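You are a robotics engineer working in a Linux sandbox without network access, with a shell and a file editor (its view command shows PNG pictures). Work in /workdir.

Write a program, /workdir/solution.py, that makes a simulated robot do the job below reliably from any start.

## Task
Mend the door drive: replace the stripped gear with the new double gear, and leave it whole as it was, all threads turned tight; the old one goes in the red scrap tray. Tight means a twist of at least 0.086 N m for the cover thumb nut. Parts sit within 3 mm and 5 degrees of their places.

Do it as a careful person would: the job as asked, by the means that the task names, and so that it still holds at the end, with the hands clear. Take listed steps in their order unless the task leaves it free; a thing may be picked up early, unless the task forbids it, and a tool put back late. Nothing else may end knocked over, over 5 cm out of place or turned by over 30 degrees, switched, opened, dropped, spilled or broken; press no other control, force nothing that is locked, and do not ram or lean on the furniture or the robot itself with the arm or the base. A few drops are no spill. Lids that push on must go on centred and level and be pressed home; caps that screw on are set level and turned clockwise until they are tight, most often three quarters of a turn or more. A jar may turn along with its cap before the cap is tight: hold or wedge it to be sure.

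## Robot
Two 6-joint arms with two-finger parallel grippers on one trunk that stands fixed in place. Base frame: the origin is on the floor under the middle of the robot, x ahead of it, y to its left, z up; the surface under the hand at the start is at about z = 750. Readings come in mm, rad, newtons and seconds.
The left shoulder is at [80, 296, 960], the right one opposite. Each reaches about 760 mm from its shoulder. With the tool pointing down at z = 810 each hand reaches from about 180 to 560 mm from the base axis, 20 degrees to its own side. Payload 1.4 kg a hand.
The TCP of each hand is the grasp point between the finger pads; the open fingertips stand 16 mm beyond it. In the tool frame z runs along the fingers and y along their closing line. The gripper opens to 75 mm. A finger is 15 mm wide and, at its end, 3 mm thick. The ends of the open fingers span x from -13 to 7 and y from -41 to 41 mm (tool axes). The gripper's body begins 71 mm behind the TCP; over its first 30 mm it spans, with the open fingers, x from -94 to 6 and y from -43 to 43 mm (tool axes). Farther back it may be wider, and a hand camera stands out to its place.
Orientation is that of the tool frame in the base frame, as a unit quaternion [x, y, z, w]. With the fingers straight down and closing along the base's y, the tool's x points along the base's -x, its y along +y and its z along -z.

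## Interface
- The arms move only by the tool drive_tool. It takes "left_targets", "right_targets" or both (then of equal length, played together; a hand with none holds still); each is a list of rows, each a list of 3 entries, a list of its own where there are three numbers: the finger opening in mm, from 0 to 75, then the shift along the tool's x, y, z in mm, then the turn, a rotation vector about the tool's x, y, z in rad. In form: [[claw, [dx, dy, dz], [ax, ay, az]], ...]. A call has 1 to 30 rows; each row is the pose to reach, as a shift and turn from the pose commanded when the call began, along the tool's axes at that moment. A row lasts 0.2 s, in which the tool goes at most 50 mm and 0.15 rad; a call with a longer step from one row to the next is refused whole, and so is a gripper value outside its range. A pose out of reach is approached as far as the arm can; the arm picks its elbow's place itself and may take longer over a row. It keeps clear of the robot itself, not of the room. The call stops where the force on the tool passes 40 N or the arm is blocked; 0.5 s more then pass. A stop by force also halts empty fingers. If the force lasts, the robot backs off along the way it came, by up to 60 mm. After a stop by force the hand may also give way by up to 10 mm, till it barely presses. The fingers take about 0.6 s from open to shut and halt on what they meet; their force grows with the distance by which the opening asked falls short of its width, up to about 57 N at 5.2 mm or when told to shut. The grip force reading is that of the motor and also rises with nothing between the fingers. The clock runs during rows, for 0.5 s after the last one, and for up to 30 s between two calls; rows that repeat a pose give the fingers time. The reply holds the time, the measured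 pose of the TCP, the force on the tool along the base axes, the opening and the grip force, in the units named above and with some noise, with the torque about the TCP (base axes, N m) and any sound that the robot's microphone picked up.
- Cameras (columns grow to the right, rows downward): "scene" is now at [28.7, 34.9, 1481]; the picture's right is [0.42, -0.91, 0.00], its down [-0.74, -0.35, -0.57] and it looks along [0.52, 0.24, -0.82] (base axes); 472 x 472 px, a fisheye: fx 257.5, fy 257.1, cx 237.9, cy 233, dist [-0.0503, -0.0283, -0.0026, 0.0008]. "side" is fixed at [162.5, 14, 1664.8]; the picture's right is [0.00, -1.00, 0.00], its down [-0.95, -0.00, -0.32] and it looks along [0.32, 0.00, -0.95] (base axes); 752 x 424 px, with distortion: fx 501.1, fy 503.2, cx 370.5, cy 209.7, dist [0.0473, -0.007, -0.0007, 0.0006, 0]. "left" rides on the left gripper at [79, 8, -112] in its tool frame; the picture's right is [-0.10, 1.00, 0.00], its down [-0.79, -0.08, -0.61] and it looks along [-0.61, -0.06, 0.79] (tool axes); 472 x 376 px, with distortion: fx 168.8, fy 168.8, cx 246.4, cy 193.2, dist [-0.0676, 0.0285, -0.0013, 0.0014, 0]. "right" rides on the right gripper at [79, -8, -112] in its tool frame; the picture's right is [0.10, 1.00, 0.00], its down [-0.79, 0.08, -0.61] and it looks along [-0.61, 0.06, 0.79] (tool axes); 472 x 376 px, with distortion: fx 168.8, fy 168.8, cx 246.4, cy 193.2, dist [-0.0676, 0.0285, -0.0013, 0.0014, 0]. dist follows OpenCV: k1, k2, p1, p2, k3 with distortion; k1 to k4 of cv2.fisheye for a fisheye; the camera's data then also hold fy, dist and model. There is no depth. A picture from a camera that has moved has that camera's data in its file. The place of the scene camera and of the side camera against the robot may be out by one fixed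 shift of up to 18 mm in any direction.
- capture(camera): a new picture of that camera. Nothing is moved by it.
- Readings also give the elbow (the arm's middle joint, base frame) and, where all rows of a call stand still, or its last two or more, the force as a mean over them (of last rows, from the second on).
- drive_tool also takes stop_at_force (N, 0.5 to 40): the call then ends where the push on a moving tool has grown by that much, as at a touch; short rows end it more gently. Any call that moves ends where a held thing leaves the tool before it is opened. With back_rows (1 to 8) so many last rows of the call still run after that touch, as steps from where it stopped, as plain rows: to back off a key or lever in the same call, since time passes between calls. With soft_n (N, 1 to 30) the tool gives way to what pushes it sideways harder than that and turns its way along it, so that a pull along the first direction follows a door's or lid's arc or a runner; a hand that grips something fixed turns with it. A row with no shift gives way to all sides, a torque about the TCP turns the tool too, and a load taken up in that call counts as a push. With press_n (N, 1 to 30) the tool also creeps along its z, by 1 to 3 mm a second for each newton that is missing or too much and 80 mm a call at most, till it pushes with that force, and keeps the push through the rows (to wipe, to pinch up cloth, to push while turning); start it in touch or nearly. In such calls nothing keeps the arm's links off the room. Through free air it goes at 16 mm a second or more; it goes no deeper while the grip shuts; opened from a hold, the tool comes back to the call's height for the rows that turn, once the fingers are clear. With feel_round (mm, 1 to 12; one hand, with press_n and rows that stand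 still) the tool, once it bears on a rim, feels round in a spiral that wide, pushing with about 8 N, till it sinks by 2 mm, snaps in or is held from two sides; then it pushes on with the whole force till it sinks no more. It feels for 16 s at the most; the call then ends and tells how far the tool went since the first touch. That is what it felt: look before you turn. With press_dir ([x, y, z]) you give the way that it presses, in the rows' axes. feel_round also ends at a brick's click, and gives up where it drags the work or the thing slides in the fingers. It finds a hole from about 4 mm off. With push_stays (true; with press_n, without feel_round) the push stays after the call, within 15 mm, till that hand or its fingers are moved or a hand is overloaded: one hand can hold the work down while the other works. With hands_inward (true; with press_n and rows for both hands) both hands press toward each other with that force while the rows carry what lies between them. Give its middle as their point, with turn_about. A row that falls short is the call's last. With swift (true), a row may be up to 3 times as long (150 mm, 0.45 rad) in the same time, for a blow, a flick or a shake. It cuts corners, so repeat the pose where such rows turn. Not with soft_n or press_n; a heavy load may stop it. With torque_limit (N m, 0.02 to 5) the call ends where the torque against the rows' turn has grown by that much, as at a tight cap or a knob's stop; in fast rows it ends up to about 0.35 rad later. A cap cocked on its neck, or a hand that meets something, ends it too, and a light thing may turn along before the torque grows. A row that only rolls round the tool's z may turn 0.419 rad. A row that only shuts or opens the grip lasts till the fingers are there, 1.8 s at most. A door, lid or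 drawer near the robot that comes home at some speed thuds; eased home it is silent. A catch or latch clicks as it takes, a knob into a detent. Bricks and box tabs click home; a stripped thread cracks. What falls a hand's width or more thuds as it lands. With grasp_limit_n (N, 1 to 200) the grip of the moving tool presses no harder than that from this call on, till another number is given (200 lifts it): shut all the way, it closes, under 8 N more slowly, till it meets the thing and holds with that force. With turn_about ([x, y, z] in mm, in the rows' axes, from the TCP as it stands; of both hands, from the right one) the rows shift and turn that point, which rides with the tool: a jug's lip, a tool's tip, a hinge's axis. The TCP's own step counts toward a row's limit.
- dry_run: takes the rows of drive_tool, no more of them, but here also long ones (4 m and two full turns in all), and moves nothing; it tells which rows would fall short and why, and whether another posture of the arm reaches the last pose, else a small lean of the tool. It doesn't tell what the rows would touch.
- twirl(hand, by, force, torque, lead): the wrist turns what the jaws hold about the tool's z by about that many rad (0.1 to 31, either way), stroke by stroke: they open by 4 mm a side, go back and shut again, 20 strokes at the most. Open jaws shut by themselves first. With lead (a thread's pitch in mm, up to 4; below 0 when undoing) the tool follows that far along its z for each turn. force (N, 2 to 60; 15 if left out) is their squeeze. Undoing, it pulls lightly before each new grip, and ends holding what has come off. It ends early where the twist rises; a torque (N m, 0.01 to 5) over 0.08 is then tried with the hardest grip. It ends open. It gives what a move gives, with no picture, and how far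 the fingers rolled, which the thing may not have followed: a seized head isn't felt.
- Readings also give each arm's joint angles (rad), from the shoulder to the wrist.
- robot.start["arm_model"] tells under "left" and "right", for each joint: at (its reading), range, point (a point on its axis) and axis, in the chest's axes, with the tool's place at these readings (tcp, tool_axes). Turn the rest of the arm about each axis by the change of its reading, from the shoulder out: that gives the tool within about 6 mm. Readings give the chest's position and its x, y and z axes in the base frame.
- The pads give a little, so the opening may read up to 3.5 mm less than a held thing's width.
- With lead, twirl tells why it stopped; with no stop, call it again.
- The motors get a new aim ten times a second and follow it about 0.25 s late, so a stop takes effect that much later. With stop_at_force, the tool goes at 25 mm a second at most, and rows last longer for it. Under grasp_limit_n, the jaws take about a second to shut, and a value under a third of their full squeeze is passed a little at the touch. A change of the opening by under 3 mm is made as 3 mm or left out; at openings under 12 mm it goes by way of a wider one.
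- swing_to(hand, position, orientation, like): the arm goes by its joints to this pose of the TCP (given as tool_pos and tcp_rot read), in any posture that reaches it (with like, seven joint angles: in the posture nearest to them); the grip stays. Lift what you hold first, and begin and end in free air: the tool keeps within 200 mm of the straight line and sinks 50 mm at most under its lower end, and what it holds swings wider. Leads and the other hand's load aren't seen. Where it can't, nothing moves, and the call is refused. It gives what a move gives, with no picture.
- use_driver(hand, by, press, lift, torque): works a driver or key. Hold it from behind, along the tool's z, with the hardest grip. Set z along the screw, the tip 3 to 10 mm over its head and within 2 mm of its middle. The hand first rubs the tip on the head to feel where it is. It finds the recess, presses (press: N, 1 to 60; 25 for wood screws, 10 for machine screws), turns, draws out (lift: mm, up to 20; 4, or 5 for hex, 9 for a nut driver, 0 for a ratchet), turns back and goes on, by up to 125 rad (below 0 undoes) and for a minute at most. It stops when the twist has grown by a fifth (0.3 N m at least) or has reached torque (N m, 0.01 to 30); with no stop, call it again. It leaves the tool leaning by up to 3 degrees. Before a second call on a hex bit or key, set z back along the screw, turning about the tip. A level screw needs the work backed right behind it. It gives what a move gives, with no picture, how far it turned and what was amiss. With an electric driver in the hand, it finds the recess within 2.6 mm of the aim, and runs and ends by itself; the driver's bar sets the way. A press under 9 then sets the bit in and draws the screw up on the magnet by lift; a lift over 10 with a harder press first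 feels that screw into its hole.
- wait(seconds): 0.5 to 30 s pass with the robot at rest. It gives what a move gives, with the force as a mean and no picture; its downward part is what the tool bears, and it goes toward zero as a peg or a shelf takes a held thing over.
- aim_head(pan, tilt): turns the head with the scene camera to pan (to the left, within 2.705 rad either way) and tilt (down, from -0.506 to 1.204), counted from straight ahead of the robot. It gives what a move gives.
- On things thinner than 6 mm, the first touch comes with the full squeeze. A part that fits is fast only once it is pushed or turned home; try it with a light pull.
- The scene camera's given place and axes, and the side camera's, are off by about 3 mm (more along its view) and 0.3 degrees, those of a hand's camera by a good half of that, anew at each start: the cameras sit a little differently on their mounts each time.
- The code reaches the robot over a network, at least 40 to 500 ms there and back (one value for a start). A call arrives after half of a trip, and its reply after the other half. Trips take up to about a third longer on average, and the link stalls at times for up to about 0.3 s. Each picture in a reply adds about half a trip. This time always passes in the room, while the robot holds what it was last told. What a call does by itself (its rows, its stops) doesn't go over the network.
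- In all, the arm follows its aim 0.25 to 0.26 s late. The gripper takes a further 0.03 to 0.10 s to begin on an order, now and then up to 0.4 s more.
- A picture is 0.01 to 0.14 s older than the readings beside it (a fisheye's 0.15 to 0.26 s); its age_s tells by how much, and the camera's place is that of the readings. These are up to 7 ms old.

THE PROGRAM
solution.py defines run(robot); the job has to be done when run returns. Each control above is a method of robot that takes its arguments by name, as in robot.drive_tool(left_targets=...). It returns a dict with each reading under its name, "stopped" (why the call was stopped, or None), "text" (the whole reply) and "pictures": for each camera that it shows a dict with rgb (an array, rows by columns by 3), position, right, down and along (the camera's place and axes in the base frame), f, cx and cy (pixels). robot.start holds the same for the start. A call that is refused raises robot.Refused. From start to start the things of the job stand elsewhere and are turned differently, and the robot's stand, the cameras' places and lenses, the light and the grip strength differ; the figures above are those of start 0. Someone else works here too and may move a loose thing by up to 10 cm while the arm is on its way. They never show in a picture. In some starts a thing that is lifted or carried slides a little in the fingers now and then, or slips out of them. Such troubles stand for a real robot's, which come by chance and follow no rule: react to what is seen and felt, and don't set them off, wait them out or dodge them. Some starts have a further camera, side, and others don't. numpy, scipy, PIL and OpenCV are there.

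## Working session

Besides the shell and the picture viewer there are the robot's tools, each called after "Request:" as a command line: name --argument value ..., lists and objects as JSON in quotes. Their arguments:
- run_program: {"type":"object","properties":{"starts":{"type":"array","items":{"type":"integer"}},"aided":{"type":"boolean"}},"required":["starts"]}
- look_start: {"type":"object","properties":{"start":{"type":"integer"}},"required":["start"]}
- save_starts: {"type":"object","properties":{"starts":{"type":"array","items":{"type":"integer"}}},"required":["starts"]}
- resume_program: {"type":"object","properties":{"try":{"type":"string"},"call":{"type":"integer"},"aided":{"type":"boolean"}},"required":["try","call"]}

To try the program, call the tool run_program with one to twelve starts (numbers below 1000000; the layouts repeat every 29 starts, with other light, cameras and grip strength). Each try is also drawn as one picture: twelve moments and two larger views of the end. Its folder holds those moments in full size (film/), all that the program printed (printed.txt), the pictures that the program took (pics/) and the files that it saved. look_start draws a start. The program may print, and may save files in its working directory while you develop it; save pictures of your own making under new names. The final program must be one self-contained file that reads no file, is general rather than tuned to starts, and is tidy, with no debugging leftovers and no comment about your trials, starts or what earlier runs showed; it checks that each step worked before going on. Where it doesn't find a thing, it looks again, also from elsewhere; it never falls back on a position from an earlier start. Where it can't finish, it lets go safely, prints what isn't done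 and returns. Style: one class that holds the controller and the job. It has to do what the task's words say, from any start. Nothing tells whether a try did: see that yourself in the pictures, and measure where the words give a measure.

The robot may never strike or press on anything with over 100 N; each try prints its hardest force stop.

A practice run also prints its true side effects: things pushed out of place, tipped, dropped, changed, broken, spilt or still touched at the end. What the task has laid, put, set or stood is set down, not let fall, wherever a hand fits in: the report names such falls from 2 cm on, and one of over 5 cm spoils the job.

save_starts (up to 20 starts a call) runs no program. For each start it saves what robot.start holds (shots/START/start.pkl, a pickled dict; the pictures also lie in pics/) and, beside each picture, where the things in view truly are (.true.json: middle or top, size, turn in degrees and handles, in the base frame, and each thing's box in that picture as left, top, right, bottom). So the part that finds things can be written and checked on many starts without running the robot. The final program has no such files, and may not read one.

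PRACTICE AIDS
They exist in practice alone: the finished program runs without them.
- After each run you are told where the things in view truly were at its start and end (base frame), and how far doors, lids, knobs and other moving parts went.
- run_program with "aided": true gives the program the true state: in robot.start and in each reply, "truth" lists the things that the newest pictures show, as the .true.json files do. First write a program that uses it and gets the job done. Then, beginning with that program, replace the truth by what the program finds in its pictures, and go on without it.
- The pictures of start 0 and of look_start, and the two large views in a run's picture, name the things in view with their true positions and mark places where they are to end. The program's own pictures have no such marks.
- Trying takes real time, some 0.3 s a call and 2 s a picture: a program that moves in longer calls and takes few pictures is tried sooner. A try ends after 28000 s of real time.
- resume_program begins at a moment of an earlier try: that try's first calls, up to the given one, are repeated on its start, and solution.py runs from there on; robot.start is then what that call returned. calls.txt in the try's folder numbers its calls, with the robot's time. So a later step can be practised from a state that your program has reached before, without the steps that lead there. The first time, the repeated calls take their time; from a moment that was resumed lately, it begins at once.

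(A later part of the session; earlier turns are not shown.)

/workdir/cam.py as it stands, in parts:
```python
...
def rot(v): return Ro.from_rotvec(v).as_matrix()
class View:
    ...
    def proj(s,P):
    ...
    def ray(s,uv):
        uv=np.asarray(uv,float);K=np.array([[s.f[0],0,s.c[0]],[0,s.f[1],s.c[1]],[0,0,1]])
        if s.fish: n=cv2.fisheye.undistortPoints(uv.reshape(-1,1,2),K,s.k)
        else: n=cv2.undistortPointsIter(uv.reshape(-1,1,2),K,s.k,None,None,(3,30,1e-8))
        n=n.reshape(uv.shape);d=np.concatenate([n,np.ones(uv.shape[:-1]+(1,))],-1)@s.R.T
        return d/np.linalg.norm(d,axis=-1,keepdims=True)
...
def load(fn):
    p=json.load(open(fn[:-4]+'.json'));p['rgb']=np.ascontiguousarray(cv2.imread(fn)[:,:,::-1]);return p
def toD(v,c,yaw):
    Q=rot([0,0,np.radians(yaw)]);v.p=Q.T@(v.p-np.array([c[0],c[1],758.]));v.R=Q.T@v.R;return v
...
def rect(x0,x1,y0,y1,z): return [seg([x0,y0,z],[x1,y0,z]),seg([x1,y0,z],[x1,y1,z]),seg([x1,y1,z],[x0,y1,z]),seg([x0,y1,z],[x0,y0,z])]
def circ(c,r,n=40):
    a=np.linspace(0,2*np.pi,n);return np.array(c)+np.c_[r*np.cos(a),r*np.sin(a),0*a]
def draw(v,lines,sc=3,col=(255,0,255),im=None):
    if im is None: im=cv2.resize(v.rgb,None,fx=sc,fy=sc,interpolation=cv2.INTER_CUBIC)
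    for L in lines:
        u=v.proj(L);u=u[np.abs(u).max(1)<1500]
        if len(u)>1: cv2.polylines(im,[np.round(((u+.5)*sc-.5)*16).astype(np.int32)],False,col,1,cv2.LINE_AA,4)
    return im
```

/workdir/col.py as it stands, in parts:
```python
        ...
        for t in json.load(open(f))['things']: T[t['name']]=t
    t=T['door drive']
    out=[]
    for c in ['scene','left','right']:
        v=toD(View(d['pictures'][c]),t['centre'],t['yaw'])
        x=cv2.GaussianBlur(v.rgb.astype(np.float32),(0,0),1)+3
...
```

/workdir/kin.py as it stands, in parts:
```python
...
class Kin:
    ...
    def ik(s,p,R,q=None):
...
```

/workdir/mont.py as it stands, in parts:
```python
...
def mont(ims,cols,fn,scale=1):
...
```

```bash
cd /workdir; cat > an1.py <<'E'
from kin import *
import sys
st,LOG=pickle.load(open(sys.argv[1]+'/log.pkl','rb'))
K=Kin(st,'left');np.set_printoptions(precision=1,suppress=True,linewidth=200,floatmode='fixed')
q=None;pm=None
for kind,h,p,R,r in LOG:
    if h!='left' or kind=='pic': continue
    q,e=K.ik(p,R,q)
    m=np.array(r['left_joint angles'])[J]
    print(kind,p,'err',np.array(r['left_tool_pos'])-p,'dq',((m-q)*1000).astype(int),'move',((m-pm)*1000).round().astype(int) if pm is not None else '',np.array(r['left_contact_force']),r['left_opening'])
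    pm=m
E
python3 an1.py runs/004_start3;python3 an1.py runs/004_start0 | head -45
```

```text
go [465.0  40.0 911.0] err [1.8 2.3 3.8] dq [ -3 -16  16 -13   7   7] move  [-0.6  1.5 -1.0] 74.9
wait [465.0  40.0 911.0] err [1.9 2.4 3.7] dq [ -5 -16  16 -13   7   7] move [-2  0  0  0  0  0] [-5.2  3.6 -1.8] 74.9
wait [465.0  40.0 911.0] err [1.9 2.1 3.7] dq [ -3 -15  14 -13   7   7] move [ 2  1 -2  0  0  0] [-4.6  3.0 -2.8] 74.9
go [465.0  40.0 891.0] err [1.4 2.1 3.9] dq [-3 -4 -7  7  7  7] move [  0   5  68 -63   0   0] [ 6.2 -3.2  1.4] 74.9
go [467.0  40.0 891.0] err [-0.7  2.3  3.2] dq [ -1 -14  14  -1   7   6] move [ 0  0  4 -1  0 -4] [-10.1   5.8  -1.6] 74.9
go [469.0  40.0 891.0] err [0.8 2.0 4.2] dq [ -1 -16  13  -7   7   6] move [ -3   9 -19   3   0  -2] [-6.6  4.3 -1.5] 74.9
go [471.0  40.0 891.0] err [0.5 1.5 3.9] dq [ -1 -15  13  -7   8   8] move [ -2  11 -20   9   0   0] [-11.8   6.5  -3.4] 74.9
go [473.0  40.0 891.0] err [0.3 1.0 5.1] dq [  0 -16  11  -5   8   7] move [  0  10 -21  12   0  -3] [-12.0   5.1  -3.2] 74.9
go [477.0  40.0 891.0] err [-0.4 -0.5  4.4] dq [  2 -14   8  -5   9   8] move [ -2  25 -45  19   0  -4] [-10.0   5.6  -2.4] 74.9
go [481.0  40.0 891.0] err [-0.9 -0.8  4.4] dq [  6 -17  17 -11   9   7] move [ -1  21 -35  16   0  -5] [-7.4  3.1 -1.7] 74.9
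go [479.0  40.0 891.0] err [ 1.1 -1.2  4.6] dq [ 3 -5 -7  1  9  7] move [ 0  0 -3  2  0  2] [ 3.4 -1.7  0.8] 74.9
go [477.0  40.0 891.0] err [-0.2  0.4 -1.2] dq [  1   7 -10  10   9   5] move [ 0  1 19 -2  0  0] [ 1.7 -1.0  0.9] 74.9
go [475.0  40.0 891.0] err [-1.1  2.0 -7.7] dq [ 0 19 -5  8  8  2] move [  1   0  26 -12   0   0] [ 8.9 -5.5  1.1] 74.9
go [473.0  40.0 891.0] err [-0.8  2.4 -7.4] dq [-1 18 -7  8  8  0] move [  0 -12  19  -9   0   0] [ 7.4 -4.4  1.1] 74.9
go [469.0  40.0 891.0] err [-0.5  3.0 -7.2] dq [-1 16 -4  6  7 -1] move [  4 -23  42 -21   0   2] [ 9.3 -5.0  0.7] 74.9
go [465.0  40.0 891.0] err [ 1.0  4.1 -6.7] dq [-5 18 -7  7  7 -5] move [  1 -19  33 -16   0   1] [ 7.8 -4.0  0.8] 74.9
go [461.0  40.0 891.0] err [ 1.0  4.0 -6.7] dq [ -5  20 -10   9   6  -5] move [  4 -17  32 -14   0   4] [ 7.3 -3.7  0.3] 74.9
go [457.0  40.0 891.0] err [ 0.7  3.7 -6.5] dq [-5 18 -7 10  5 -7] move [  5 -21  36 -15   0   3] [ 7.2 -3.8  0.7] 74.9
go [453.0  40.0 891.0] err [ 1.0  3.5 -6.3] dq [ -5  18 -11  10   5  -6] move [  5 -18  28 -14   0   6] [ 6.8 -3.2  0.6] 74.9
go [449.0  40.0 891.0] err [ 1.0  3.4 -7.0] dq [-5 21 -9  9  4 -7] move [  4 -15  33 -16   0   3] [ 6.5 -3.6  1.9] 74.9
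go [453.0  40.0 891.0] err [-1.6  3.2 -5.2] dq [-1  1 16 -5  5 -3] move [ 0 -2 -5  0  0  0] [-4.0  2.7 -1.6] 74.9
go [457.0  40.0 891.0] err [0.5 0.4 3.9] dq [  0 -16  15 -10   5   0] move [ -4   0 -33   9   0  -2] [-7.3  3.7 -0.9] 74.9
go [461.0  40.0 891.0] err [-0.7 -0.1  3.8] dq [  3 -16  11  -7   6   4] move [ -1  19 -37  19   0   0] [-11.2   5.8  -2.6] 74.9
go [465.0  40.0 891.0] err [-1.0 -2.1  3.6] dq [  5 -14  11  -9   7   8] move [ -2  21 -35  14   0   0] [-7.7  3.6 -1.3] 74.9
go [465.0  42.0 891.0] err [-0.2 -2.4  4.0] dq [ 5 -8  0 -2  7  9] move [-4  0 -1  3  0 -3] [-2.0  0.2  1.0] 74.9
go [465.0  44.0 891.0] err [ 0.2 -2.3  3.1] dq [ 5 -2 -7  3  8  8] move [-3  0  3  2  0 -4] [ 5.8 -4.8  2.1] 74.9
go [465.0  46.0 891.0] err [ 0.0 -2.5  1.8] dq [  7   4 -13   6   8  11] move [-2  2  4  0  0 -1] [ 2.8 -2.1  0.9] 74.9
go [465.0  48.0 891.0] err [-1.0 -1.9 -0.5] dq [  7  10 -15  10   9  11] move [-3  0  8  0  0 -4] [ 3.8 -2.6  0.6] 74.9
go [465.0  52.0 891.0] err [-2.5 -0.7 -6.4] dq [ 5 19 -9  9 10  9] move [-9 -2 25 -7  0 -9] [ 7.3 -5.3  1.6] 74.9
go [465.0  56.0 891.0] err [-1.9 -0.5 -7.2] dq [ 6 20 -9  7 11  9] move [-7 -9 19 -9  0 -7] [ 6.7 -4.8  1.0] 74.9
go [465.0  54.0 891.0] err [-2.5  0.8 -7.3] dq [ 4 15  2  4 10  5] move [2 0 2 0 0 0] [ 3.4 -2.6 -0.5] 74.9
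go [465.0  52.0 891.0] err [-2.2  3.0 -7.5] dq [ 0 10  9  0 10  2] move [ 0  0 -2  0  0  0] [-7.0  3.1 -2.9] 74.9
go [465.0  50.0 891.0] err [-0.8  2.3 -4.4] dq [ 0  4  8 -3  9 -1] move [  3   0 -10  -1   0   0] [-2.6  1.8 -1.4] 74.9
go [465.0  48.0 891.0] err [ 0.6  2.5 -1.8] dq [-3  0  9 -5  9 -2] move [ 0  0 -9  1  0  2] [-3.2  2.2 -1.5] 74.9
go [465.0  44.0 891.0] err [1.7 2.7 2.4] dq [ -4 -12  13  -8   8  -5] move [  6  -1 -16   4   0   5] [-4.8  4.6 -1.1] 74.9
go [465.0  40.0 891.0] err [2.2 2.9 4.6] dq [ -5 -17  13  -7   7  -6] move [  6   7 -21   9   0   6] [-6.0  3.5 -1.2] 74.9
go [465.0  36.0 891.0] err [2.5 2.8 4.1] dq [ -5 -12   8  -5   6  -6] move [  7  17 -26  10   0   7] [-5.4  4.9 -1.9] 74.9
go [465.0  32.0 891.0] err [3.0 2.2 5.2] dq [ -5 -11   1  -1   5  -6] move [  7  14 -30  12   0   7] [-6.2  5.1 -2.3] 74.9
go [465.0  28.0 891.0] err [1.8 1.6 4.9] dq [ -3 -14   6  -4   4  -6] move [  9  10 -19   7   0   7] [-6.6  3.9 -1.9] 74.9
go [465.0  24.0 891.0] err [2.3 1.5 4.8] dq [ -4 -14   6  -4   3  -6] move [  5  14 -24   9   0   7] [-7.3  5.0 -1.1] 74.9
go [465.0  28.0 891.0] err [ 0.9 -1.0  2.4] dq [  1   1 -10   6   4   0] move [0 2 7 2 0 0] [ 6.4 -3.6  1.7] 74.9
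go [465.0  32.0 891.0] err [-2.2  0.0 -6.1] dq [ 3 16 -6  9  5  5] move [-5  2 28 -7  0 -2] [-1.5  0.0 -1.0] 74.9
go [465.0  36.0 891.0] err [-2.6 -1.0 -7.9] dq [  5  24 -12  10   6   7] move [-5 -5 17 -7  0 -5] [ 7.0 -5.1  1.1] 74.9
go [465.0  40.0 891.0] err [-1.9 -0.7 -6.8] dq [  5  22 -14  11   7   7] move [ -7 -14  19  -7   0  -7] [ 9.7 -6.4  1.2] 74.9
go [465.0  40.0 893.0] err [-2.3 -0.6 -9.0] dq [ 5 20 -2  1  7  8] move [ 0 -2  4 -2  0  1] [ 0.2 -0.5 -1.6] 74.9
go [465.0  40.0 895.0] err [ -2.4  -0.5 -10.8] dq [ 5 20  6 -4  7  8] move [0 0 1 2 0 0] [ 1.3 -1.1 -2.0] 74.9
go [465.0  40.0 897.0] err [ -2.7  -0.2 -10.2] dq [ 5 17  7 -4  7  7] move [ 0 -2 -8  8  0 -1] [ 0.7 -1.3 -1.2] 74.9
go [465.0  40.0 899.0] err [-2.3 -0.3 -9.3] dq [ 5 15  7 -6  7  7] move [ 0 -2 -9  7  0  0] [ 2.5 -1.3 -1.8] 74.9
go [465.0  40.0 903.0] err [-2.2 -0.3 -8.6] dq [ 5 14  8 -4  7  7] move [  0   0 -17  18   0   0] [-4.2  2.3 -2.7] 74.9
go [465.0  40.0 907.0] err [-0.9 -1.2 -4.8] dq [ 3 11  0 -3  7  7] move [ -2  -1 -28  19   0   0] [-3.5  2.1 -1.7] 74.9
go [465.0  40.0 905.0] err [-0.6 -1.5 -2.6] dq [  5  12 -12   5   7   7] move [ 2  0 -2  0  0  0] [ 3.5 -1.5  0.6] 74.9
go [465.0  40.0 903.0] err [-1.1 -1.0 -2.4] dq [  3  13 -12  11   7   7] move [-2  0  9 -3  0  0] [ 8.6 -4.6  1.8] 74.9
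go [465.0  40.0 901.0] err [-1.5 -0.3 -4.3] dq [ 3 14 -9 10  7  7] move [ 0  1 12 -9  0  0] [ 5.2 -4.3  0.5] 74.9
go [465.0  40.0 899.0] err [-1.3 -0.5 -3.7] dq [  3  15 -13  13   7   7] move [ 0  0  5 -5  0  0] [ 5.5 -3.0  0.8] 74.9
go [465.0  40.0 895.0] err [-2.3  0.1 -6.4] dq [ 3 18 -6  9  7  7] move [  0   2  25 -21   0   0] [ 6.0 -4.7 -0.1] 74.9
go [465.0  40.0 891.0] err [-2.4  0.2 -7.0] dq [ 3 18 -5  7  7  7] move [  0   0  17 -18   0   0] [ 5.7 -4.6 -0.1] 74.9
go [465.0  40.0 887.0] err [-1.4 -0.2 -4.9] dq [  3  18 -12  11   5   7] move [  0   0   9 -12  -2   0] [10.2 -7.3  1.1] 74.9
go [465.0  40.0 883.0] err [-2.1  0.1 -5.9] dq [  3  18 -10  10   5   7] move [  0   0  17 -17   0   0] [ 5.4 -3.5  0.2] 74.9
go [465.0  40.0 879.0] err [-2.0 -0.2 -5.9] dq [  3  19 -11  12   7   7] move [  0   2  14 -13   2   0] [ 5.9 -4.0  0.6] 74.9
go [465.0  40.0 875.0] err [-2.0 -0.4 -6.5] dq [ 3 18 -9  8  7  7] move [  0   0  16 -19   0   0] [ 7.3 -4.6  0.2] 74.9
go [465.0  40.0 879.0] err [ -2.7   0.2 -10.3] dq [ 3 19  6 -2  5  7] move [ 0  0  2  4 -2  0] [ 0.6  0.1 -1.8] 74.9
go [465.0  40.0 883.0] err [-2.2  0.6 -9.7] dq [ 3 18  3 -2  5  7] move [  0  -2 -18  15   0   0] [-5.3  2.4 -1.9] 74.9
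go [465.0  40.0 887.0] err [-1.1 -0.4 -8.1] dq [ 3 16  1 -2  5  7] move [  0  -2 -17  16   0   0] [-1.9  0.4 -2.0] 74.9
go [465.0  40.0 891.0] err [-2.2  0.3 -9.5] dq [ 3 16  6 -4  5  7] move [  0   0 -11  14   0   0] [-2.4  0.5 -2.1] 74.9
go [465.0  40.0 891.0] err [-1.7 -0.1 -8.5] dq [ 3 16  3 -4  5  7] move [ 0  0 -3  0  0  0] [-0.4  0.0 -2.0] 54.9
wait [465.0  40.0 891.0] err [-1.6 -0.1 -8.4] dq [ 3 16  3 -4  5  7] move [0 0 0 0 0 0] [-1.0  0.6 -1.8] 54.9
go [465.0  40.0 891.0] err [-1.4 -0.2 -8.2] dq [ 3 16  3 -2  5  7] move [0 0 0 2 0 0] [ 1.3 -1.6 -1.1] 35.0
wait [465.0  40.0 891.0] err [-1.4 -0.2 -8.1] dq [ 3 16  3 -2  5  7] move [0 0 0 0 0 0] [ 2.3 -1.6 -0.6] 35.0
go [465.0  40.0 891.0] err [-1.3 -0.2 -8.1] dq [ 3 16  1 -4  5  7] move [ 0  0 -2 -2  0  0] [ 3.4 -2.7 -1.0] 19.9
wait [465.0  40.0 891.0] err [-1.3 -0.2 -8.0] dq [ 3 16  1 -4  5  7] move [0 0 0 0 0 0] [ 3.1 -2.2 -1.0] 19.9
go [465.0  40.0 891.0] err [-1.0 -0.1 -7.8] dq [ 3 16  3 -4  5  1] move [ 0  0  2  0  0 -6] [ 2.4 -1.6 -0.4] 10.1
wait [465.0  40.0 891.0] err [-0.9 -0.3 -7.3] dq [ 3 15  1 -2  5  1] move [ 0 -1 -2  2  0  0] [ 9.5 -6.4  1.3] 10.1
go [465.0  40.0 891.0] err [-2.2  0.6 -6.6] dq [ 3 15  0  4  5  1] move [ 0  0 -2  7  0  0] [-2.1  1.8 -1.8] 0.0
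wait [465.0  40.0 891.0] err [-1.7  0.8 -6.2] dq [ 1 13  0  4  7  1] move [-2 -2  0  0  2  0] [ 4.9 -3.6  0.1] 0.0
go [442.0  74.0 911.0] err [-3.2  4.1  1.8] dq [ -2 -17  21   0  10  11] move  [-8.0  5.3 -2.9] 75.1
wait [442.0  74.0 911.0] err [-3.1  4.0  1.9] dq [ -2 -17  19   0  10  11] move [ 0  0 -2  0  0  0] [-5.1  2.8 -1.3] 75.1
wait [442.0  74.0 911.0] err [-2.9  3.6  2.0] dq [ -2 -15  19  -1  10  11] move [ 0  2  0 -2  0  0] [-4.3  3.6 -1.0] 75.1
go [442.0  74.0 891.0] err [2.4 0.8 7.9] dq [ -2 -13  -6   4  10   9] move [  0  12  38 -68   0  -2] [1.5 0.1 1.8] 75.1
go [444.0  74.0 891.0] err [0.2 1.3 4.9] dq [  0 -13   5   0  10   9] move [ 0  7  0  0  0 -2] [-2.8  1.9  0.0] 75.1
go [446.0  74.0 891.0] err [-1.8  1.2  1.8] dq [  2 -12  13  -5  11  10] move [ 0  9 -5  0  0 -1] [-4.6  3.4 -1.4] 75.1
go [448.0  74.0 891.0] err [-0.7  0.8  2.2] dq [  1 -12  15 -10  11  10] move [ -3   7 -10   0   0  -2] [-5.2  3.9 -1.7] 75.1
go [450.0  74.0 891.0] err [ 0.1 -0.3  2.4] dq [  3 -13  13 -13  12  11] move [  0   7 -14   2   0  -2] [-8.5  4.9 -2.4] 75.1
go [454.0  74.0 891.0] err [-0.8 -1.4  3.1] dq [  6 -16  13 -13  11  12] move [ -2  12 -25  10  -2  -3] [-5.9  2.6 -2.2] 75.1
go [458.0  74.0 891.0] err [-0.9 -1.8  2.8] dq [  7 -15  15 -15  10  10] move [ -3  17 -24   9  -2  -6] [-6.2  2.6 -1.7] 75.1
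go [456.0  74.0 891.0] err [ 1.0 -2.0  3.0] dq [ 5 -9  4 -9  9  8] move [ 0 -2  2  0  0  0] [-2.1  0.3  0.0] 75.1
go [454.0  74.0 891.0] err [ 2.8 -2.0  2.9] dq [ 3 -1 -8 -4  9  6] move [0 0 0 0 0 0] [ 1.6 -1.4  0.8] 75.1
go [452.0  74.0 891.0] err [-0.4  0.5 -2.7] dq [ 2  5  1 -1  8  6] move [ 1 -1 22 -2  0  2] [ 3.6 -2.7  0.3] 75.1
go [450.0  74.0 891.0] err [ 0.4  0.6 -3.7] dq [ 1 12 -7  3  8  4] move [2 0 4 0 0 0] [ 3.7 -2.7  0.1] 75.1
go [446.0  74.0 891.0] err [ 0.2  2.0 -5.7] dq [ 0 16 -3  3  7  0] move [  2 -11  28 -10   0   0] [ 9.1 -4.9  1.5] 75.1
go [442.0  74.0 891.0] err [ 0.6  2.8 -4.9] dq [-3 14 -4  4  6 -2] move [  2 -17  24  -9   0   2] [ 5.4 -2.1  0.6] 75.1
go [438.0  74.0 891.0] err [ 0.7  2.9 -5.5] dq [-2 16 -4  5  6 -4] move [  5 -12  23  -8   2   3] [ 2.4  0.6 -0.3] 75.1
go [434.0  74.0 891.0] err [ 1.3  2.3 -4.9] dq [-4 17 -8  5  5 -2] move [  3 -14  19  -9   0   6] [ 8.3 -3.3  1.3] 75.1
go [430.0  74.0 891.0] err [ 1.2  2.5 -5.3] dq [-3 17 -7  5  4 -6] move [  6 -14  23  -9   0   1] [ 8.4 -3.2  2.2] 75.1
go [426.0  74.0 891.0] err [ 1.2  2.8 -4.4] dq [-5 15 -5  4  3 -5] move [  3 -16  24  -9   0   6] [ 8.1 -4.2  0.1] 75.1
go [430.0  74.0 891.0] err [-2.6  2.8 -4.7] dq [ 0  3 13 -1  4  0] move [ 0  2 -3  2  0  0] [-3.1  2.7 -2.0] 75.1
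go [434.0  74.0 891.0] err [-0.4  0.7  0.9] dq [  1 -10  14 -10   3   2] move [ -3   0 -21   0  -2  -2] [-4.1  3.0 -0.7] 75.1
go [438.0  74.0 891.0] err [-0.6 -0.9  3.0] dq [  4 -17  18 -14   4   6] move [ -2   8 -19   5   0   0] [-5.8  2.9 -0.7] 75.1
go [442.0  74.0 891.0] err [-1.5 -2.1  2.6] dq [  6 -15  16 -12   6  11] move [ -2  16 -25  11   0   0] [-7.0  2.6 -1.4] 75.1
go [442.0  76.0 891.0] err [-0.1 -1.9  2.9] dq [  5 -13  10 -12   7  10] move [-5 -2  0 -2  0 -5] [ 1.3 -0.7  0.4] 75.1
go [442.0  78.0 891.0] err [ 0.5 -2.6  2.8] dq [  5  -9   3 -10   8   9] move [-4  0  0  0  0 -4] [-0.5  0.7  0.8] 75.1
go [442.0  80.0 891.0] err [ 1.4 -2.9  2.6] dq [ 6 -5 -3 -7  8 10] move [-3  0  0  0  0 -3] [ 1.8 -1.8  1.4] 75.1
go [442.0  82.0 891.0] err [ 1.0 -3.3  1.6] dq [ 8 -1 -4 -5  9 10] move [-2  0  5  0  0 -4] [ 2.6 -2.2  1.7] 75.1
go [442.0  86.0 891.0] err [-0.6 -1.6 -2.6] dq [ 6  6 -1 -1  9 11] move [-10   0  16   0  -2  -7] [ 2.5 -1.6  0.1] 75.1
go [442.0  90.0 891.0] err [-0.8 -1.5 -4.5] dq [ 7 13 -5  2 10  9] move [-7 -1  9  0 -1 -9] [ 8.0 -5.9  0.6] 75.1
go [442.0  88.0 891.0] err [-2.1 -0.1 -4.9] dq [4 9 3 0 9 8] move [1 0 2 0 0 2] [ 0.7 -1.6 -1.9] 75.1
go [442.0  86.0 891.0] err [-2.2  1.7 -5.1] dq [ 2  6  9 -1  8  4] move [2 1 0 0 0 0] [-0.3  0.0 -1.1] 75.1
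go [442.0  84.0 891.0] err [-2.5  2.8 -5.1] dq [ 0  2 15 -3  7  0] move [2 0 0 0 0 0] [-0.5  0.9 -2.3] 75.1
go [442.0  82.0 891.0] err [-1.6  3.8 -4.1] dq [-1 -1 16 -5  7 -3] move [ 2  0 -6  0  1  0] [-3.7  4.2 -1.2] 75.1
go [442.0  78.0 891.0] err [ 0.4  3.6 -0.2] dq [ -4  -9  15 -10   6  -6] move [  5   0 -14   0   0   5] [-2.6  1.9 -1.0] 75.1
go [442.0  74.0 891.0] err [0.8 3.0 2.6] dq [ -5 -15  14 -10   4  -4] move [  7   2 -14   4   0   9] [-6.6  4.3 -1.9] 75.1
go [442.0  70.0 891.0] err [1.1 1.2 3.1] dq [ -2 -15  13 -12   2  -3] move [ 10   9 -15   3   0   9] [-4.9  3.7 -1.5] 75.1
go [442.0  66.0 891.0] err [1.1 1.9 3.1] dq [ -3 -11  10  -6   0  -5] move [  7  12 -18  11   0   5] [-5.3  3.4 -1.4] 75.1
go [442.0  62.0 891.0] err [1.0 1.6 3.3] dq [ -4 -13   9  -7  -1  -6] move [  7   7 -15   5   0   7] [-4.5  4.1 -0.6] 75.1
go [442.0  58.0 891.0] err [1.2 2.1 2.5] dq [ -5 -13  11 -11  -3  -8] move [  6   9 -13   1   0   5] [-4.7  3.3 -0.8] 75.1
go [442.0  62.0 891.0] err [ 1.4 -1.4  2.6] dq [ 0 -4 -1 -4 -1 -1] move [-2  0  2  2  0  0] [-0.6 -0.4  0.2] 75.1
go [442.0  66.0 891.0] err [ 0.7 -2.7  0.8] dq [ 3  4 -8  0  0  5] move [-4  0  7 -2  0 -1] [ 3.3 -1.8  1.8] 75.1
go [442.0  70.0 891.0] err [-0.5 -3.4 -1.8] dq [  8  10 -12   4   2   8] move [-3 -2 11  0  0 -4] [ 6.3 -4.6  1.3] 75.1
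go [442.0  74.0 891.0] err [-2.1 -1.6 -5.6] dq [ 6 17 -7  8  3  9] move [-9 -2 19 -1 -1 -7] [ 6.2 -4.1  1.3] 75.1
go [442.0  74.0 893.0] err [-1.9 -1.2 -7.6] dq [ 4 18 -1  0  4  7] move [-2  0  0  0  1 -2] [ 2.1 -2.6 -1.1] 75.1Exception ignored on flushing sys.stdout:
BrokenPipeError: [Errno 32] Broken pipe
```

```bash
cd /workdir; cat > fit1.py <<'E'
from cam import *;from mont import mont
import sys,time
np.set_printoptions(precision=2,suppress=True,linewidth=200)
def sample(img,uv):
    sh=uv.shape[:-1];m=uv.reshape(sh[0],-1,2).astype(np.float32)
    return cv2.remap(img,m[...,0],m[...,1],cv2.INTER_CUBIC,borderMode=cv2.BORDER_REPLICATE).reshape(sh+img.shape[2:])
def prep(v):
    x=v.rgb.astype(np.float32);v.x=x
    s=cv2.GaussianBlur(x,(0,0),0.8)+6;l=np.log(s)
    gr=l[...,1]-l[...,0];gb=l[...,1]-l[...,2]
    v.green=np.clip(np.minimum(np.minimum((gr-0.1)/0.15,(gb-0.0)/0.1),np.minimum((0.8-gr)/0.15,(s[...,1]-40)/20)),0,1)
    v.blue=np.clip(np.minimum((gr-gb-0.25)/0.2,(0.02-gb)/0.1),0,1)
def box_edges(v,lo,hi,step=5):
    """silhouette edges of a box: points, tangents, outward"""
    lo,hi=np.array(lo,float),np.array(hi,float);P=[];T=[];O=[]
    for a in range(3):
        b,c=[i for i in range(3) if i!=a]
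        for sb in(-1,1):
            for sc in(-1,1):
                pb=(lo if sb<0 else hi)[b];pc=(lo if sc<0 else hi)[c]
                if (sb*(v.p[b]-pb)>0)==(sc*(v.p[c]-pc)>0): continue
                n=int((hi[a]-lo[a]-6)/step)+1
                if n<2: continue
                p=np.zeros((n,3));p[:,a]=np.linspace(lo[a]+3,hi[a]-3,n);p[:,b]=pb;p[:,c]=pc
                o=np.zeros(3);o[b]=sb;o[c]=sc
                P.append(p);T.append(np.tile(np.eye(3)[a],(n,1)));O.append(np.tile(o,(n,1)))
    return np.vstack(P),np.vstack(T),np.vstack(O)
def hidden(v,P,lo,hi,m=2):
    d=P-v.p;d[np.abs(d)<1e-9]=1e-9;t0=(np.array(lo)-m-v.p)/d;t1=(np.array(hi)+m-v.p)/d
    a=np.minimum(t0,t1).max(1);b=np.maximum(t0,t1).min(1);return (a<b)&(a<1)
PLATE=([-86,-42,0],[86,42,3]);COVER=([-68,-27,33],[68,27,67]);HOUSE=([-68,-27,0],[68,27,67]);BOARD=([-300,-158,-0.01],[300,98,0])
def model(v):
    out=[]
    for name,b,step in[('board',BOARD,10),('plate',PLATE,4),('cover',COVER,4)]:
        P,T,O=box_edges(v,*b,step);ok=np.ones(len(P),bool)
        if name!='cover': ok&=~hidden(v,P,*HOUSE)
        if name=='cover': ok&=P[:,2]>34
        out.append((P[ok],T[ok],O[ok],np.full(ok.sum(),['board','plate','cover'].index(name))))
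    return [np.concatenate(z) for z in zip(*out)]
def free_mask(v,g,side=1):
    m=np.ones(v.rgb.shape[:2],np.uint8)
    for s in(-1,1):
        pts=np.array([[x,s*(g/2+y),z] for x,y,z in[(-16,-3,20),(10,-3,20),(-16,7,20),(10,7,20),(12,-3,-75),(12,38,-75),(-70,-3,-75),(-70,38,-75)]])
        u=v.proj(v.tp+pts@v.tR.T);cv2.fillConvexPoly(m,cv2.convexHull(u.round().astype(np.int32)),0)
    m[262:]=0;m[:3]=0;m[:,:3]=0;m[:,-3:]=0
    return m
def inside(v,u):
    h,w=v.free.shape;ok=(u[:,0]>0)&(u[:,0]<w-1)&(u[:,1]>0)&(u[:,1]<h-1)
    i=np.clip(u.round().astype(int),0,[w-1,h-1]);return ok&(v.free[i[:,1],i[:,0]]>0)
def normals(v,P,T,O):
    u=v.proj(P);t=v.proj(P+T*.5)-u;t/=np.linalg.norm(t,axis=1)[:,None]+1e-9
    n=np.c_[t[:,1],-t[:,0]];n*=np.sign(((v.proj(P+O*.5)-u)*n).sum(1))[:,None]
    return u,t,n
def search(v,u,t,n,kind,rng):
    s=np.arange(-rng-3,rng+3.01,.5)
    uv=u[:,None]+s[None,:,None]*n[:,None]
    f=np.where((kind==2)[:,None],sample(v.blue,uv),sample(v.green,uv)*np.where(kind==1,-1,1)[:,None])
    d=(f[:,:-6]-f[:,6:])[:,3:-3];ss=s[6:-6]
    k=np.argmax(d*(1-0.3*np.abs(ss)/rng),1);ok=d[np.arange(len(k)),k]>0.45
    e=u+ss[k][:,None]*n
    for it in range(2):
        s=np.arange(-2.5,2.51,.5)
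        c=sum(sample(v.x,e[:,None]+s[None,:,None]*n[:,None]+a*t[:,None]) for a in(-1,0,1))/3
        dc=c[:,:2].mean(1)-c[:,-2:].mean(1);con=np.linalg.norm(dc,axis=1)+1e-6
        w=(c*dc[:,None]).sum(2)/con[:,None];g=np.maximum(w[:,:-1]-w[:,1:],0)**2+1e-9
        e=e+((g*(s[1:]-.25)).sum(1)/g.sum(1))[:,None]*n
    return e,ok&inside(v,e)&(con>12),con
def coarse(v):
    P,T,O,kind=model(v);u,t,n=normals(v,P,T,O)
    A=v.ray(np.clip(u-4*n,-200,700));B=v.ray(np.clip(u+4*n,-200,700));keep=(np.abs(u-[236,188])<[300,250]).all(1)
    A,B,kind=A[keep],B[keep],kind[keep]
    g=cv2.GaussianBlur(v.green,(0,0),2);b=cv2.GaussianBlur(v.blue,(0,0),2);R0=v.R.copy();best=(-1,None)
    for ax in np.arange(-.24,.25,.03):
        for ay in np.arange(-.18,.19,.03):
            for az in (-.09,-.045,0,.045,.09):
                v.R=R0@rot([ax,ay,az]);a,c=v.proj(v.p+A*100),v.proj(v.p+B*100);ok=inside(v,a)&inside(v,c)
                i=a[ok].round().astype(int);j=c[ok].round().astype(int);k=kind[ok]
                sc=np.where(k==2,b[i[:,1],i[:,0]]-b[j[:,1],j[:,0]],(g[i[:,1],i[:,0]]-g[j[:,1],j[:,0]])*np.where(k==1,-1,1)).sum()
                if sc>best[0]: best=(sc,v.R)
    v.R=best[1]
def solve(v,P,e,n,scale,iters=5):
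    for it in range(iters):
        p0,R0=v.p.copy(),v.R.copy();r=((v.proj(P)-e)*n).sum(1);Jm=np.zeros((len(P),6))
        for i in range(6):
            x=np.zeros(6);x[i]=1e-2 if i<3 else 1e-4
            v.p=p0+x[:3];v.R=rot(x[3:])@R0;Jm[:,i]=(((v.proj(P)-e)*n).sum(1)-r)/x[i]
        w=1/(1+(r/scale)**2)
        H=Jm.T@(Jm*w[:,None])+np.diag([1e-3]*3+[10]*3)
        x=-np.linalg.solve(H,Jm.T@(w*r));v.p=p0+x[:3];v.R=rot(x[3:])@R0
    return ((v.proj(P)-e)*n).sum(1),H
def fit(v,do_coarse=True):
    if do_coarse: coarse(v)
    for rng,sc in[(14,4),(8,2),(4,1),(2,.4),(2,.3)]:
        P,T,O,kind=model(v);u,t,n=normals(v,P,T,O);ok=inside(v,u)
        P,u,t,n,kind=P[ok],u[ok],t[ok],n[ok],kind[ok]
        e,ok,con=search(v,u,t,n,kind,rng)
        r,H=solve(v,P[ok],e[ok],n[ok],sc)
    v.dbg=(P[ok],e[ok],n[ok],kind[ok],r);return r,kind[ok],H
MT=np.array([79,7.8,-112.5]);MR=Ro.from_matrix(np.array([[-0.10, 1.00, 0.00],[-0.79, -0.08, -0.61],[-0.61, -0.06, 0.79]]).T).as_matrix()
def tool(v): R=v.R@MR.T;return v.p-R@MT,R
def mk(pic,c,yaw,g):
    v=toD(View(pic),c,yaw);prep(v);v.tp,v.tR=tool(v);v.free=free_mask(v,g);return v
if __name__=='__main__':
    st,LOG=pickle.load(open(sys.argv[1]+'/log.pkl','rb'))
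    d=[t for t in st['truth'] if t['name']=='door drive'][0];g=75;ims=[];V=[]
    for kind,h,p,R,r in LOG:
        if kind!='pic': g=r['left_opening'];continue
        t0=time.time();v=mk(r['pictures']['left'],d['centre'],d['yaw'],g);res,k,H=fit(v);tp,tR=tool(v)
        print(p,'read',v.tp,'true-read',tp-v.tp,np.degrees(Ro.from_matrix(tR@v.tR.T).as_rotvec()),'n',np.bincount(k),'mad',[round(float(np.median(np.abs(res[k==i]))),2) for i in range(3)],'bias',[round(float(np.median(res[k==i])),2) for i in range(3)],round(time.time()-t0,2))
        im=draw(v,rect(-300,300,-158,98,0)+rect(-86,86,-42,42,3)+rect(-68,68,-27,27,67)+[circ([0,0,80],9)],2)
        im[cv2.resize(v.free,None,fx=2,fy=2)==0]//=2
        for e,rr in zip(v.dbg[1],res): cv2.circle(im,tuple(((e+.5)*2).astype(int)),1,(255,255,0) if abs(rr)<.5 else (255,0,0),-1)
        ims.append(im);V.append(v)
    mont([ims[i] for i in(0,5,-4,-1)],2,'v/a.png')
E
python3 fit1.py runs/004_start0;python3 fit1.py runs/004_start3
```

```text
[442.  74. 911.] read [ -4.85   1.36 155.04] true-read [-1.91  0.19  2.01] [ 1.19 -0.78 -1.52] n [68 58 95] mad [0.09, 0.53, 0.16] bias [-0.05, -0.16, -0.0] 0.19
[442.  74. 911.] read [ -4.67   1.35 155.09] true-read [-1.91  0.13  2.05] [ 1.19 -0.77 -1.51] n [68 56 95] mad [0.09, 0.61, 0.15] bias [-0.05, -0.08, 0.0] 0.19
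[442.  74. 911.] read [ -4.29   1.13 155.3 ] true-read [-1.84  0.14  1.95] [ 1.19 -0.78 -1.47] n [68 58 95] mad [0.08, 0.64, 0.15] bias [-0.05, -0.57, 0.03] 0.19
[442.  74. 891.] read [  1.23   2.41 140.97] true-read [-1.54  0.29  2.31] [ 1.24 -0.76 -1.55] n [66 55 95] mad [0.08, 0.3, 0.16] bias [-0.05, 0.0, -0.02] 0.19
[458.  74. 891.] read [ 11.94   9.95 135.92] true-read [-0.51 -2.3   2.38] [ 1.28 -0.74 -1.89] n [64 28 94] mad [0.1, 0.46, 0.16] bias [-0.08, -0.36, 0.12] 0.19
[442.  74. 891.] read [ -1.19   2.77 128.06] true-read [-1.79  0.47  1.58] [ 1.2  -0.72 -1.64] n [64 55 95] mad [0.09, 0.23, 0.18] bias [-0.03, -0.08, 0.05] 0.19
[426.  74. 891.] read [-12.07  -8.01 128.79] true-read [-2.21  0.09  1.3 ] [ 1.14 -0.76 -1.65] n [66 56 95] mad [0.07, 0.79, 0.39] bias [0.0, -0.39, -0.03] 0.19
[442.  74. 891.] read [  0.53  -2.22 135.81] true-read [-1.01 -2.29  2.2 ] [ 1.2  -0.78 -1.87] n [66 51 95] mad [0.08, 0.24, 0.22] bias [-0.05, 0.0, -0.03] 0.19
[442.  90. 891.] read [-11.45  10.01 128.1 ] true-read [-3.34 -2.06  2.06] [ 1.22 -0.92 -1.87] n [65 56 95] mad [0.1, 0.29, 0.15] bias [-0.02, -0.21, 0.06] 0.18
[442.  74. 891.] read [ -1.3    3.04 135.79] true-read [-1.54  0.4   2.1 ] [ 1.17 -0.82 -1.6 ] n [66 56 95] mad [0.07, 0.44, 0.26] bias [-0.03, -0.02, -0.0] 0.18
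[442.  58. 891.] read [ 11.11  -8.33 135.88] true-read [-1.35 -0.07  1.83] [ 1.16 -0.79 -1.53] n [65 70 95] mad [0.06, 0.89, 0.23] bias [-0.06, -0.89, 0.14] 0.19
[442.  74. 891.] read [ -0.17  -2.31 127.6 ] true-read [-1.03 -2.26  1.31] [ 1.12 -0.71 -1.86] n [64 55 95] mad [0.07, 0.67, 0.23] bias [-0.03, -0.54, 0.01] 0.18
[442.  74. 907.] read [ -1.03  -1.91 138.41] true-read [-1.05 -2.23  1.27] [ 1.11 -0.72 -1.84] n [65 53 95] mad [0.08, 0.53, 0.23] bias [-0.04, -0.11, 0.01] 0.18
[442.  74. 891.] read [ -0.22  -1.57 131.95] true-read [-0.78 -2.06  1.74] [ 1.11 -0.77 -1.82] n [65 55 95] mad [0.07, 0.37, 0.25] bias [-0.04, -0.1, 0.04] 0.18
[442.  74. 875.] read [  1.11  -1.08 121.25] true-read [-0.96 -2.22  1.78] [ 1.18 -0.77 -1.87] n [64 54 95] mad [0.07, 0.55, 0.21] bias [-0.05, -0.11, 0.05] 0.18
[442.  74. 891.] read [ -0.48  -1.41 127.64] true-read [-0.99 -2.04  1.49] [ 1.14 -0.74 -1.86] n [64 50 95] mad [0.08, 0.37, 0.21] bias [-0.07, 0.0, 0.04] 0.18
[442.  74. 891.] read [ -0.05  -1.16 129.02] true-read [-0.9  -2.08  1.74] [ 1.17 -0.75 -1.85] n [63 51 90] mad [0.06, 0.44, 0.21] bias [-0.03, -0.03, -0.0] 0.18
[442.  74. 891.] read [ -0.02  -1.14 129.16] true-read [-0.94 -1.99  1.67] [ 1.17 -0.74 -1.85] n [63 47 77] mad [0.07, 0.24, 0.18] bias [-0.04, 0.01, 0.05] 0.18
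[442.  74. 891.] read [  0.    -0.98 129.19] true-read [-0.9  -1.98  1.64] [ 1.14 -0.72 -1.84] n [64 49 73] mad [0.05, 0.18, 0.15] bias [-0.02, -0.06, 0.01] 0.18
[442.  74. 891.] read [ -0.04  -0.89 129.31] true-read [-0.76 -2.02  1.51] [ 1.15 -0.67 -1.85] n [66 54 74] mad [0.04, 0.38, 0.16] bias [0.01, -0.27, -0.01] 0.18
[442.  74. 891.] read [ -0.07  -0.32 129.52] true-read [-0.65 -2.33  1.57] [ 1.18 -0.68 -1.86] n [73 50 78] mad [0.05, 0.46, 0.16] bias [-0.01, -0.08, 0.07] 0.18
[465.  40. 911.] read [ -2.08   2.22 157.32] true-read [-13.44   2.91  -2.9 ] [-2.13  2.27 -3.08] n [68 53 93] mad [0.1, 0.2, 0.14] bias [-0.02, -0.12, 0.06] 0.18
[465.  40. 911.] read [ -2.07   2.3  157.23] true-read [-13.37   2.8   -2.81] [-2.1   2.27 -3.11] n [68 51 93] mad [0.09, 0.18, 0.13] bias [-0.01, -0.16, 0.08] 0.18
[465.  40. 911.] read [ -1.85   2.26 157.25] true-read [-13.23   2.82  -2.79] [-2.1   2.28 -3.1 ] n [68 51 94] mad [0.09, 0.19, 0.13] bias [-0.03, -0.16, 0.08] 0.18
[465.  40. 891.] read [ -2.3    1.93 136.95] true-read [-13.25   2.28  -2.74] [-2.18  2.29 -3.18] n [65 48 95] mad [0.09, 0.25, 0.16] bias [-0.03, -0.23, 0.09] 0.18
[481.  40. 891.] read [  1.02  15.64 137.61] true-read [-10.75   0.88  -2.51] [-2.09  2.28 -3.44] n [65 71 61] mad [0.11, 0.14, 0.13] bias [-0.01, -0.07, 0.07] 0.18
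[465.  40. 891.] read [ -3.97   1.51 126.3 ] true-read [-11.25   2.25  -3.08] [-2.22  2.41 -3.3 ] n [63 49 95] mad [0.08, 0.28, 0.15] bias [-0.02, -0.08, 0.03] 0.18
[449.  40. 891.] read [ -3.11 -14.64 126.09] true-read [-11.5    2.67  -3.04] [-2.16  2.42 -3.26] n [64 42 80] mad [0.06, 0.69, 0.28] bias [-0.03, 0.06, -0.03] 0.18
[465.  40. 891.] read [  2.1   -0.74 136.55] true-read [-8.41  1.51 -2.08] [-2.01  2.52 -3.5 ] n [64 47 94] mad [0.08, 0.28, 0.19] bias [-0.06, -0.06, 0.15] 0.18
[465.  56. 891.] read [-15.29  -1.55 125.83] true-read [-11.14   0.88  -2.7 ] [-2.24  2.2  -3.52] n [64 48 95] mad [0.09, 0.21, 0.17] bias [-0.01, -0.19, 0.07] 0.19
[465.  40. 891.] read [ -2.52   2.21 137.93] true-read [-13.54   3.25  -2.35] [-2.08  2.25 -3.22] n [65 51 95] mad [0.09, 0.18, 0.15] bias [-0.03, -0.12, 0.04] 0.19
[465.  24. 891.] read [ 14.69   2.74 137.93] true-read [-13.32   2.89  -2.69] [-2.01  2.39 -3.2 ] n [65 50 91] mad [0.09, 0.21, 0.16] bias [-0.03, -0.17, 0.12] 0.18
[465.  40. 891.] read [  0.95  -1.69 126.12] true-read [-8.7   0.85 -3.11] [-2.21  2.45 -3.53] n [63 44 95] mad [0.09, 0.38, 0.12] bias [-0.05, -0.17, 0.08] 0.18
[465.  40. 907.] read [  1.06  -0.6  144.34] true-read [-10.42   1.38  -2.81] [-2.13  2.25 -3.43] n [66 49 92] mad [0.09, 0.17, 0.18] bias [-0.02, -0.09, 0.06] 0.18
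[465.  40. 891.] read [  0.03  -2.   126.01] true-read [-9.06  0.81 -2.99] [-2.2   2.43 -3.55] n [63 49 95] mad [0.07, 0.59, 0.15] bias [-0.05, -0.19, 0.08] 0.19
[465.  40. 875.] read [  0.38  -1.62 110.75] true-read [-9.18  1.22 -3.13] [-2.21  2.42 -3.54] n [61 44 95] mad [0.09, 0.38, 0.18] bias [-0.02, -0.28, 0.04] 0.18
[465.  40. 891.] read [  0.03  -1.87 124.01] true-read [-8.83  1.46 -3.  ] [-2.1   2.41 -3.53] n [63 46 95] mad [0.1, 0.4, 0.17] bias [-0.08, -0.12, 0.1] 0.18
[465.  40. 891.] read [  0.21  -1.16 124.59] true-read [-10.95   1.39  -2.74] [-2.14  2.26 -3.54] n [62 38 80] mad [0.08, 0.2, 0.14] bias [-0.0, -0.1, 0.01] 0.18
[465.  40. 891.] read [  0.25  -0.97 124.93] true-read [-10.89   1.28  -2.99] [-2.17  2.33 -3.56] n [62 45 71] mad [0.1, 0.21, 0.17] bias [0.02, -0.17, -0.0] 0.18
[465.  40. 891.] read [  0.28  -0.83 125.05] true-read [-10.61   1.18  -3.06] [-2.17  2.53 -3.55] n [63 43 62] mad [0.05, 0.19, 0.13] bias [0.01, -0.17, -0.01] 0.18
[465.  40. 891.] read [  0.18  -0.64 125.99] true-read [-10.45   1.28  -3.73] [-2.23  2.58 -3.46] n [64 46 64] mad [0.05, 0.24, 0.17] bias [0.02, -0.22, 0.0] 0.18
[465.  40. 891.] read [ -0.58  -1.44 126.81] true-read [-10.43   1.15  -3.26] [-2.26  2.5  -3.51] n [71 47 68] mad [0.04, 0.24, 0.16] bias [0.01, -0.23, 0.02] 0.18
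```

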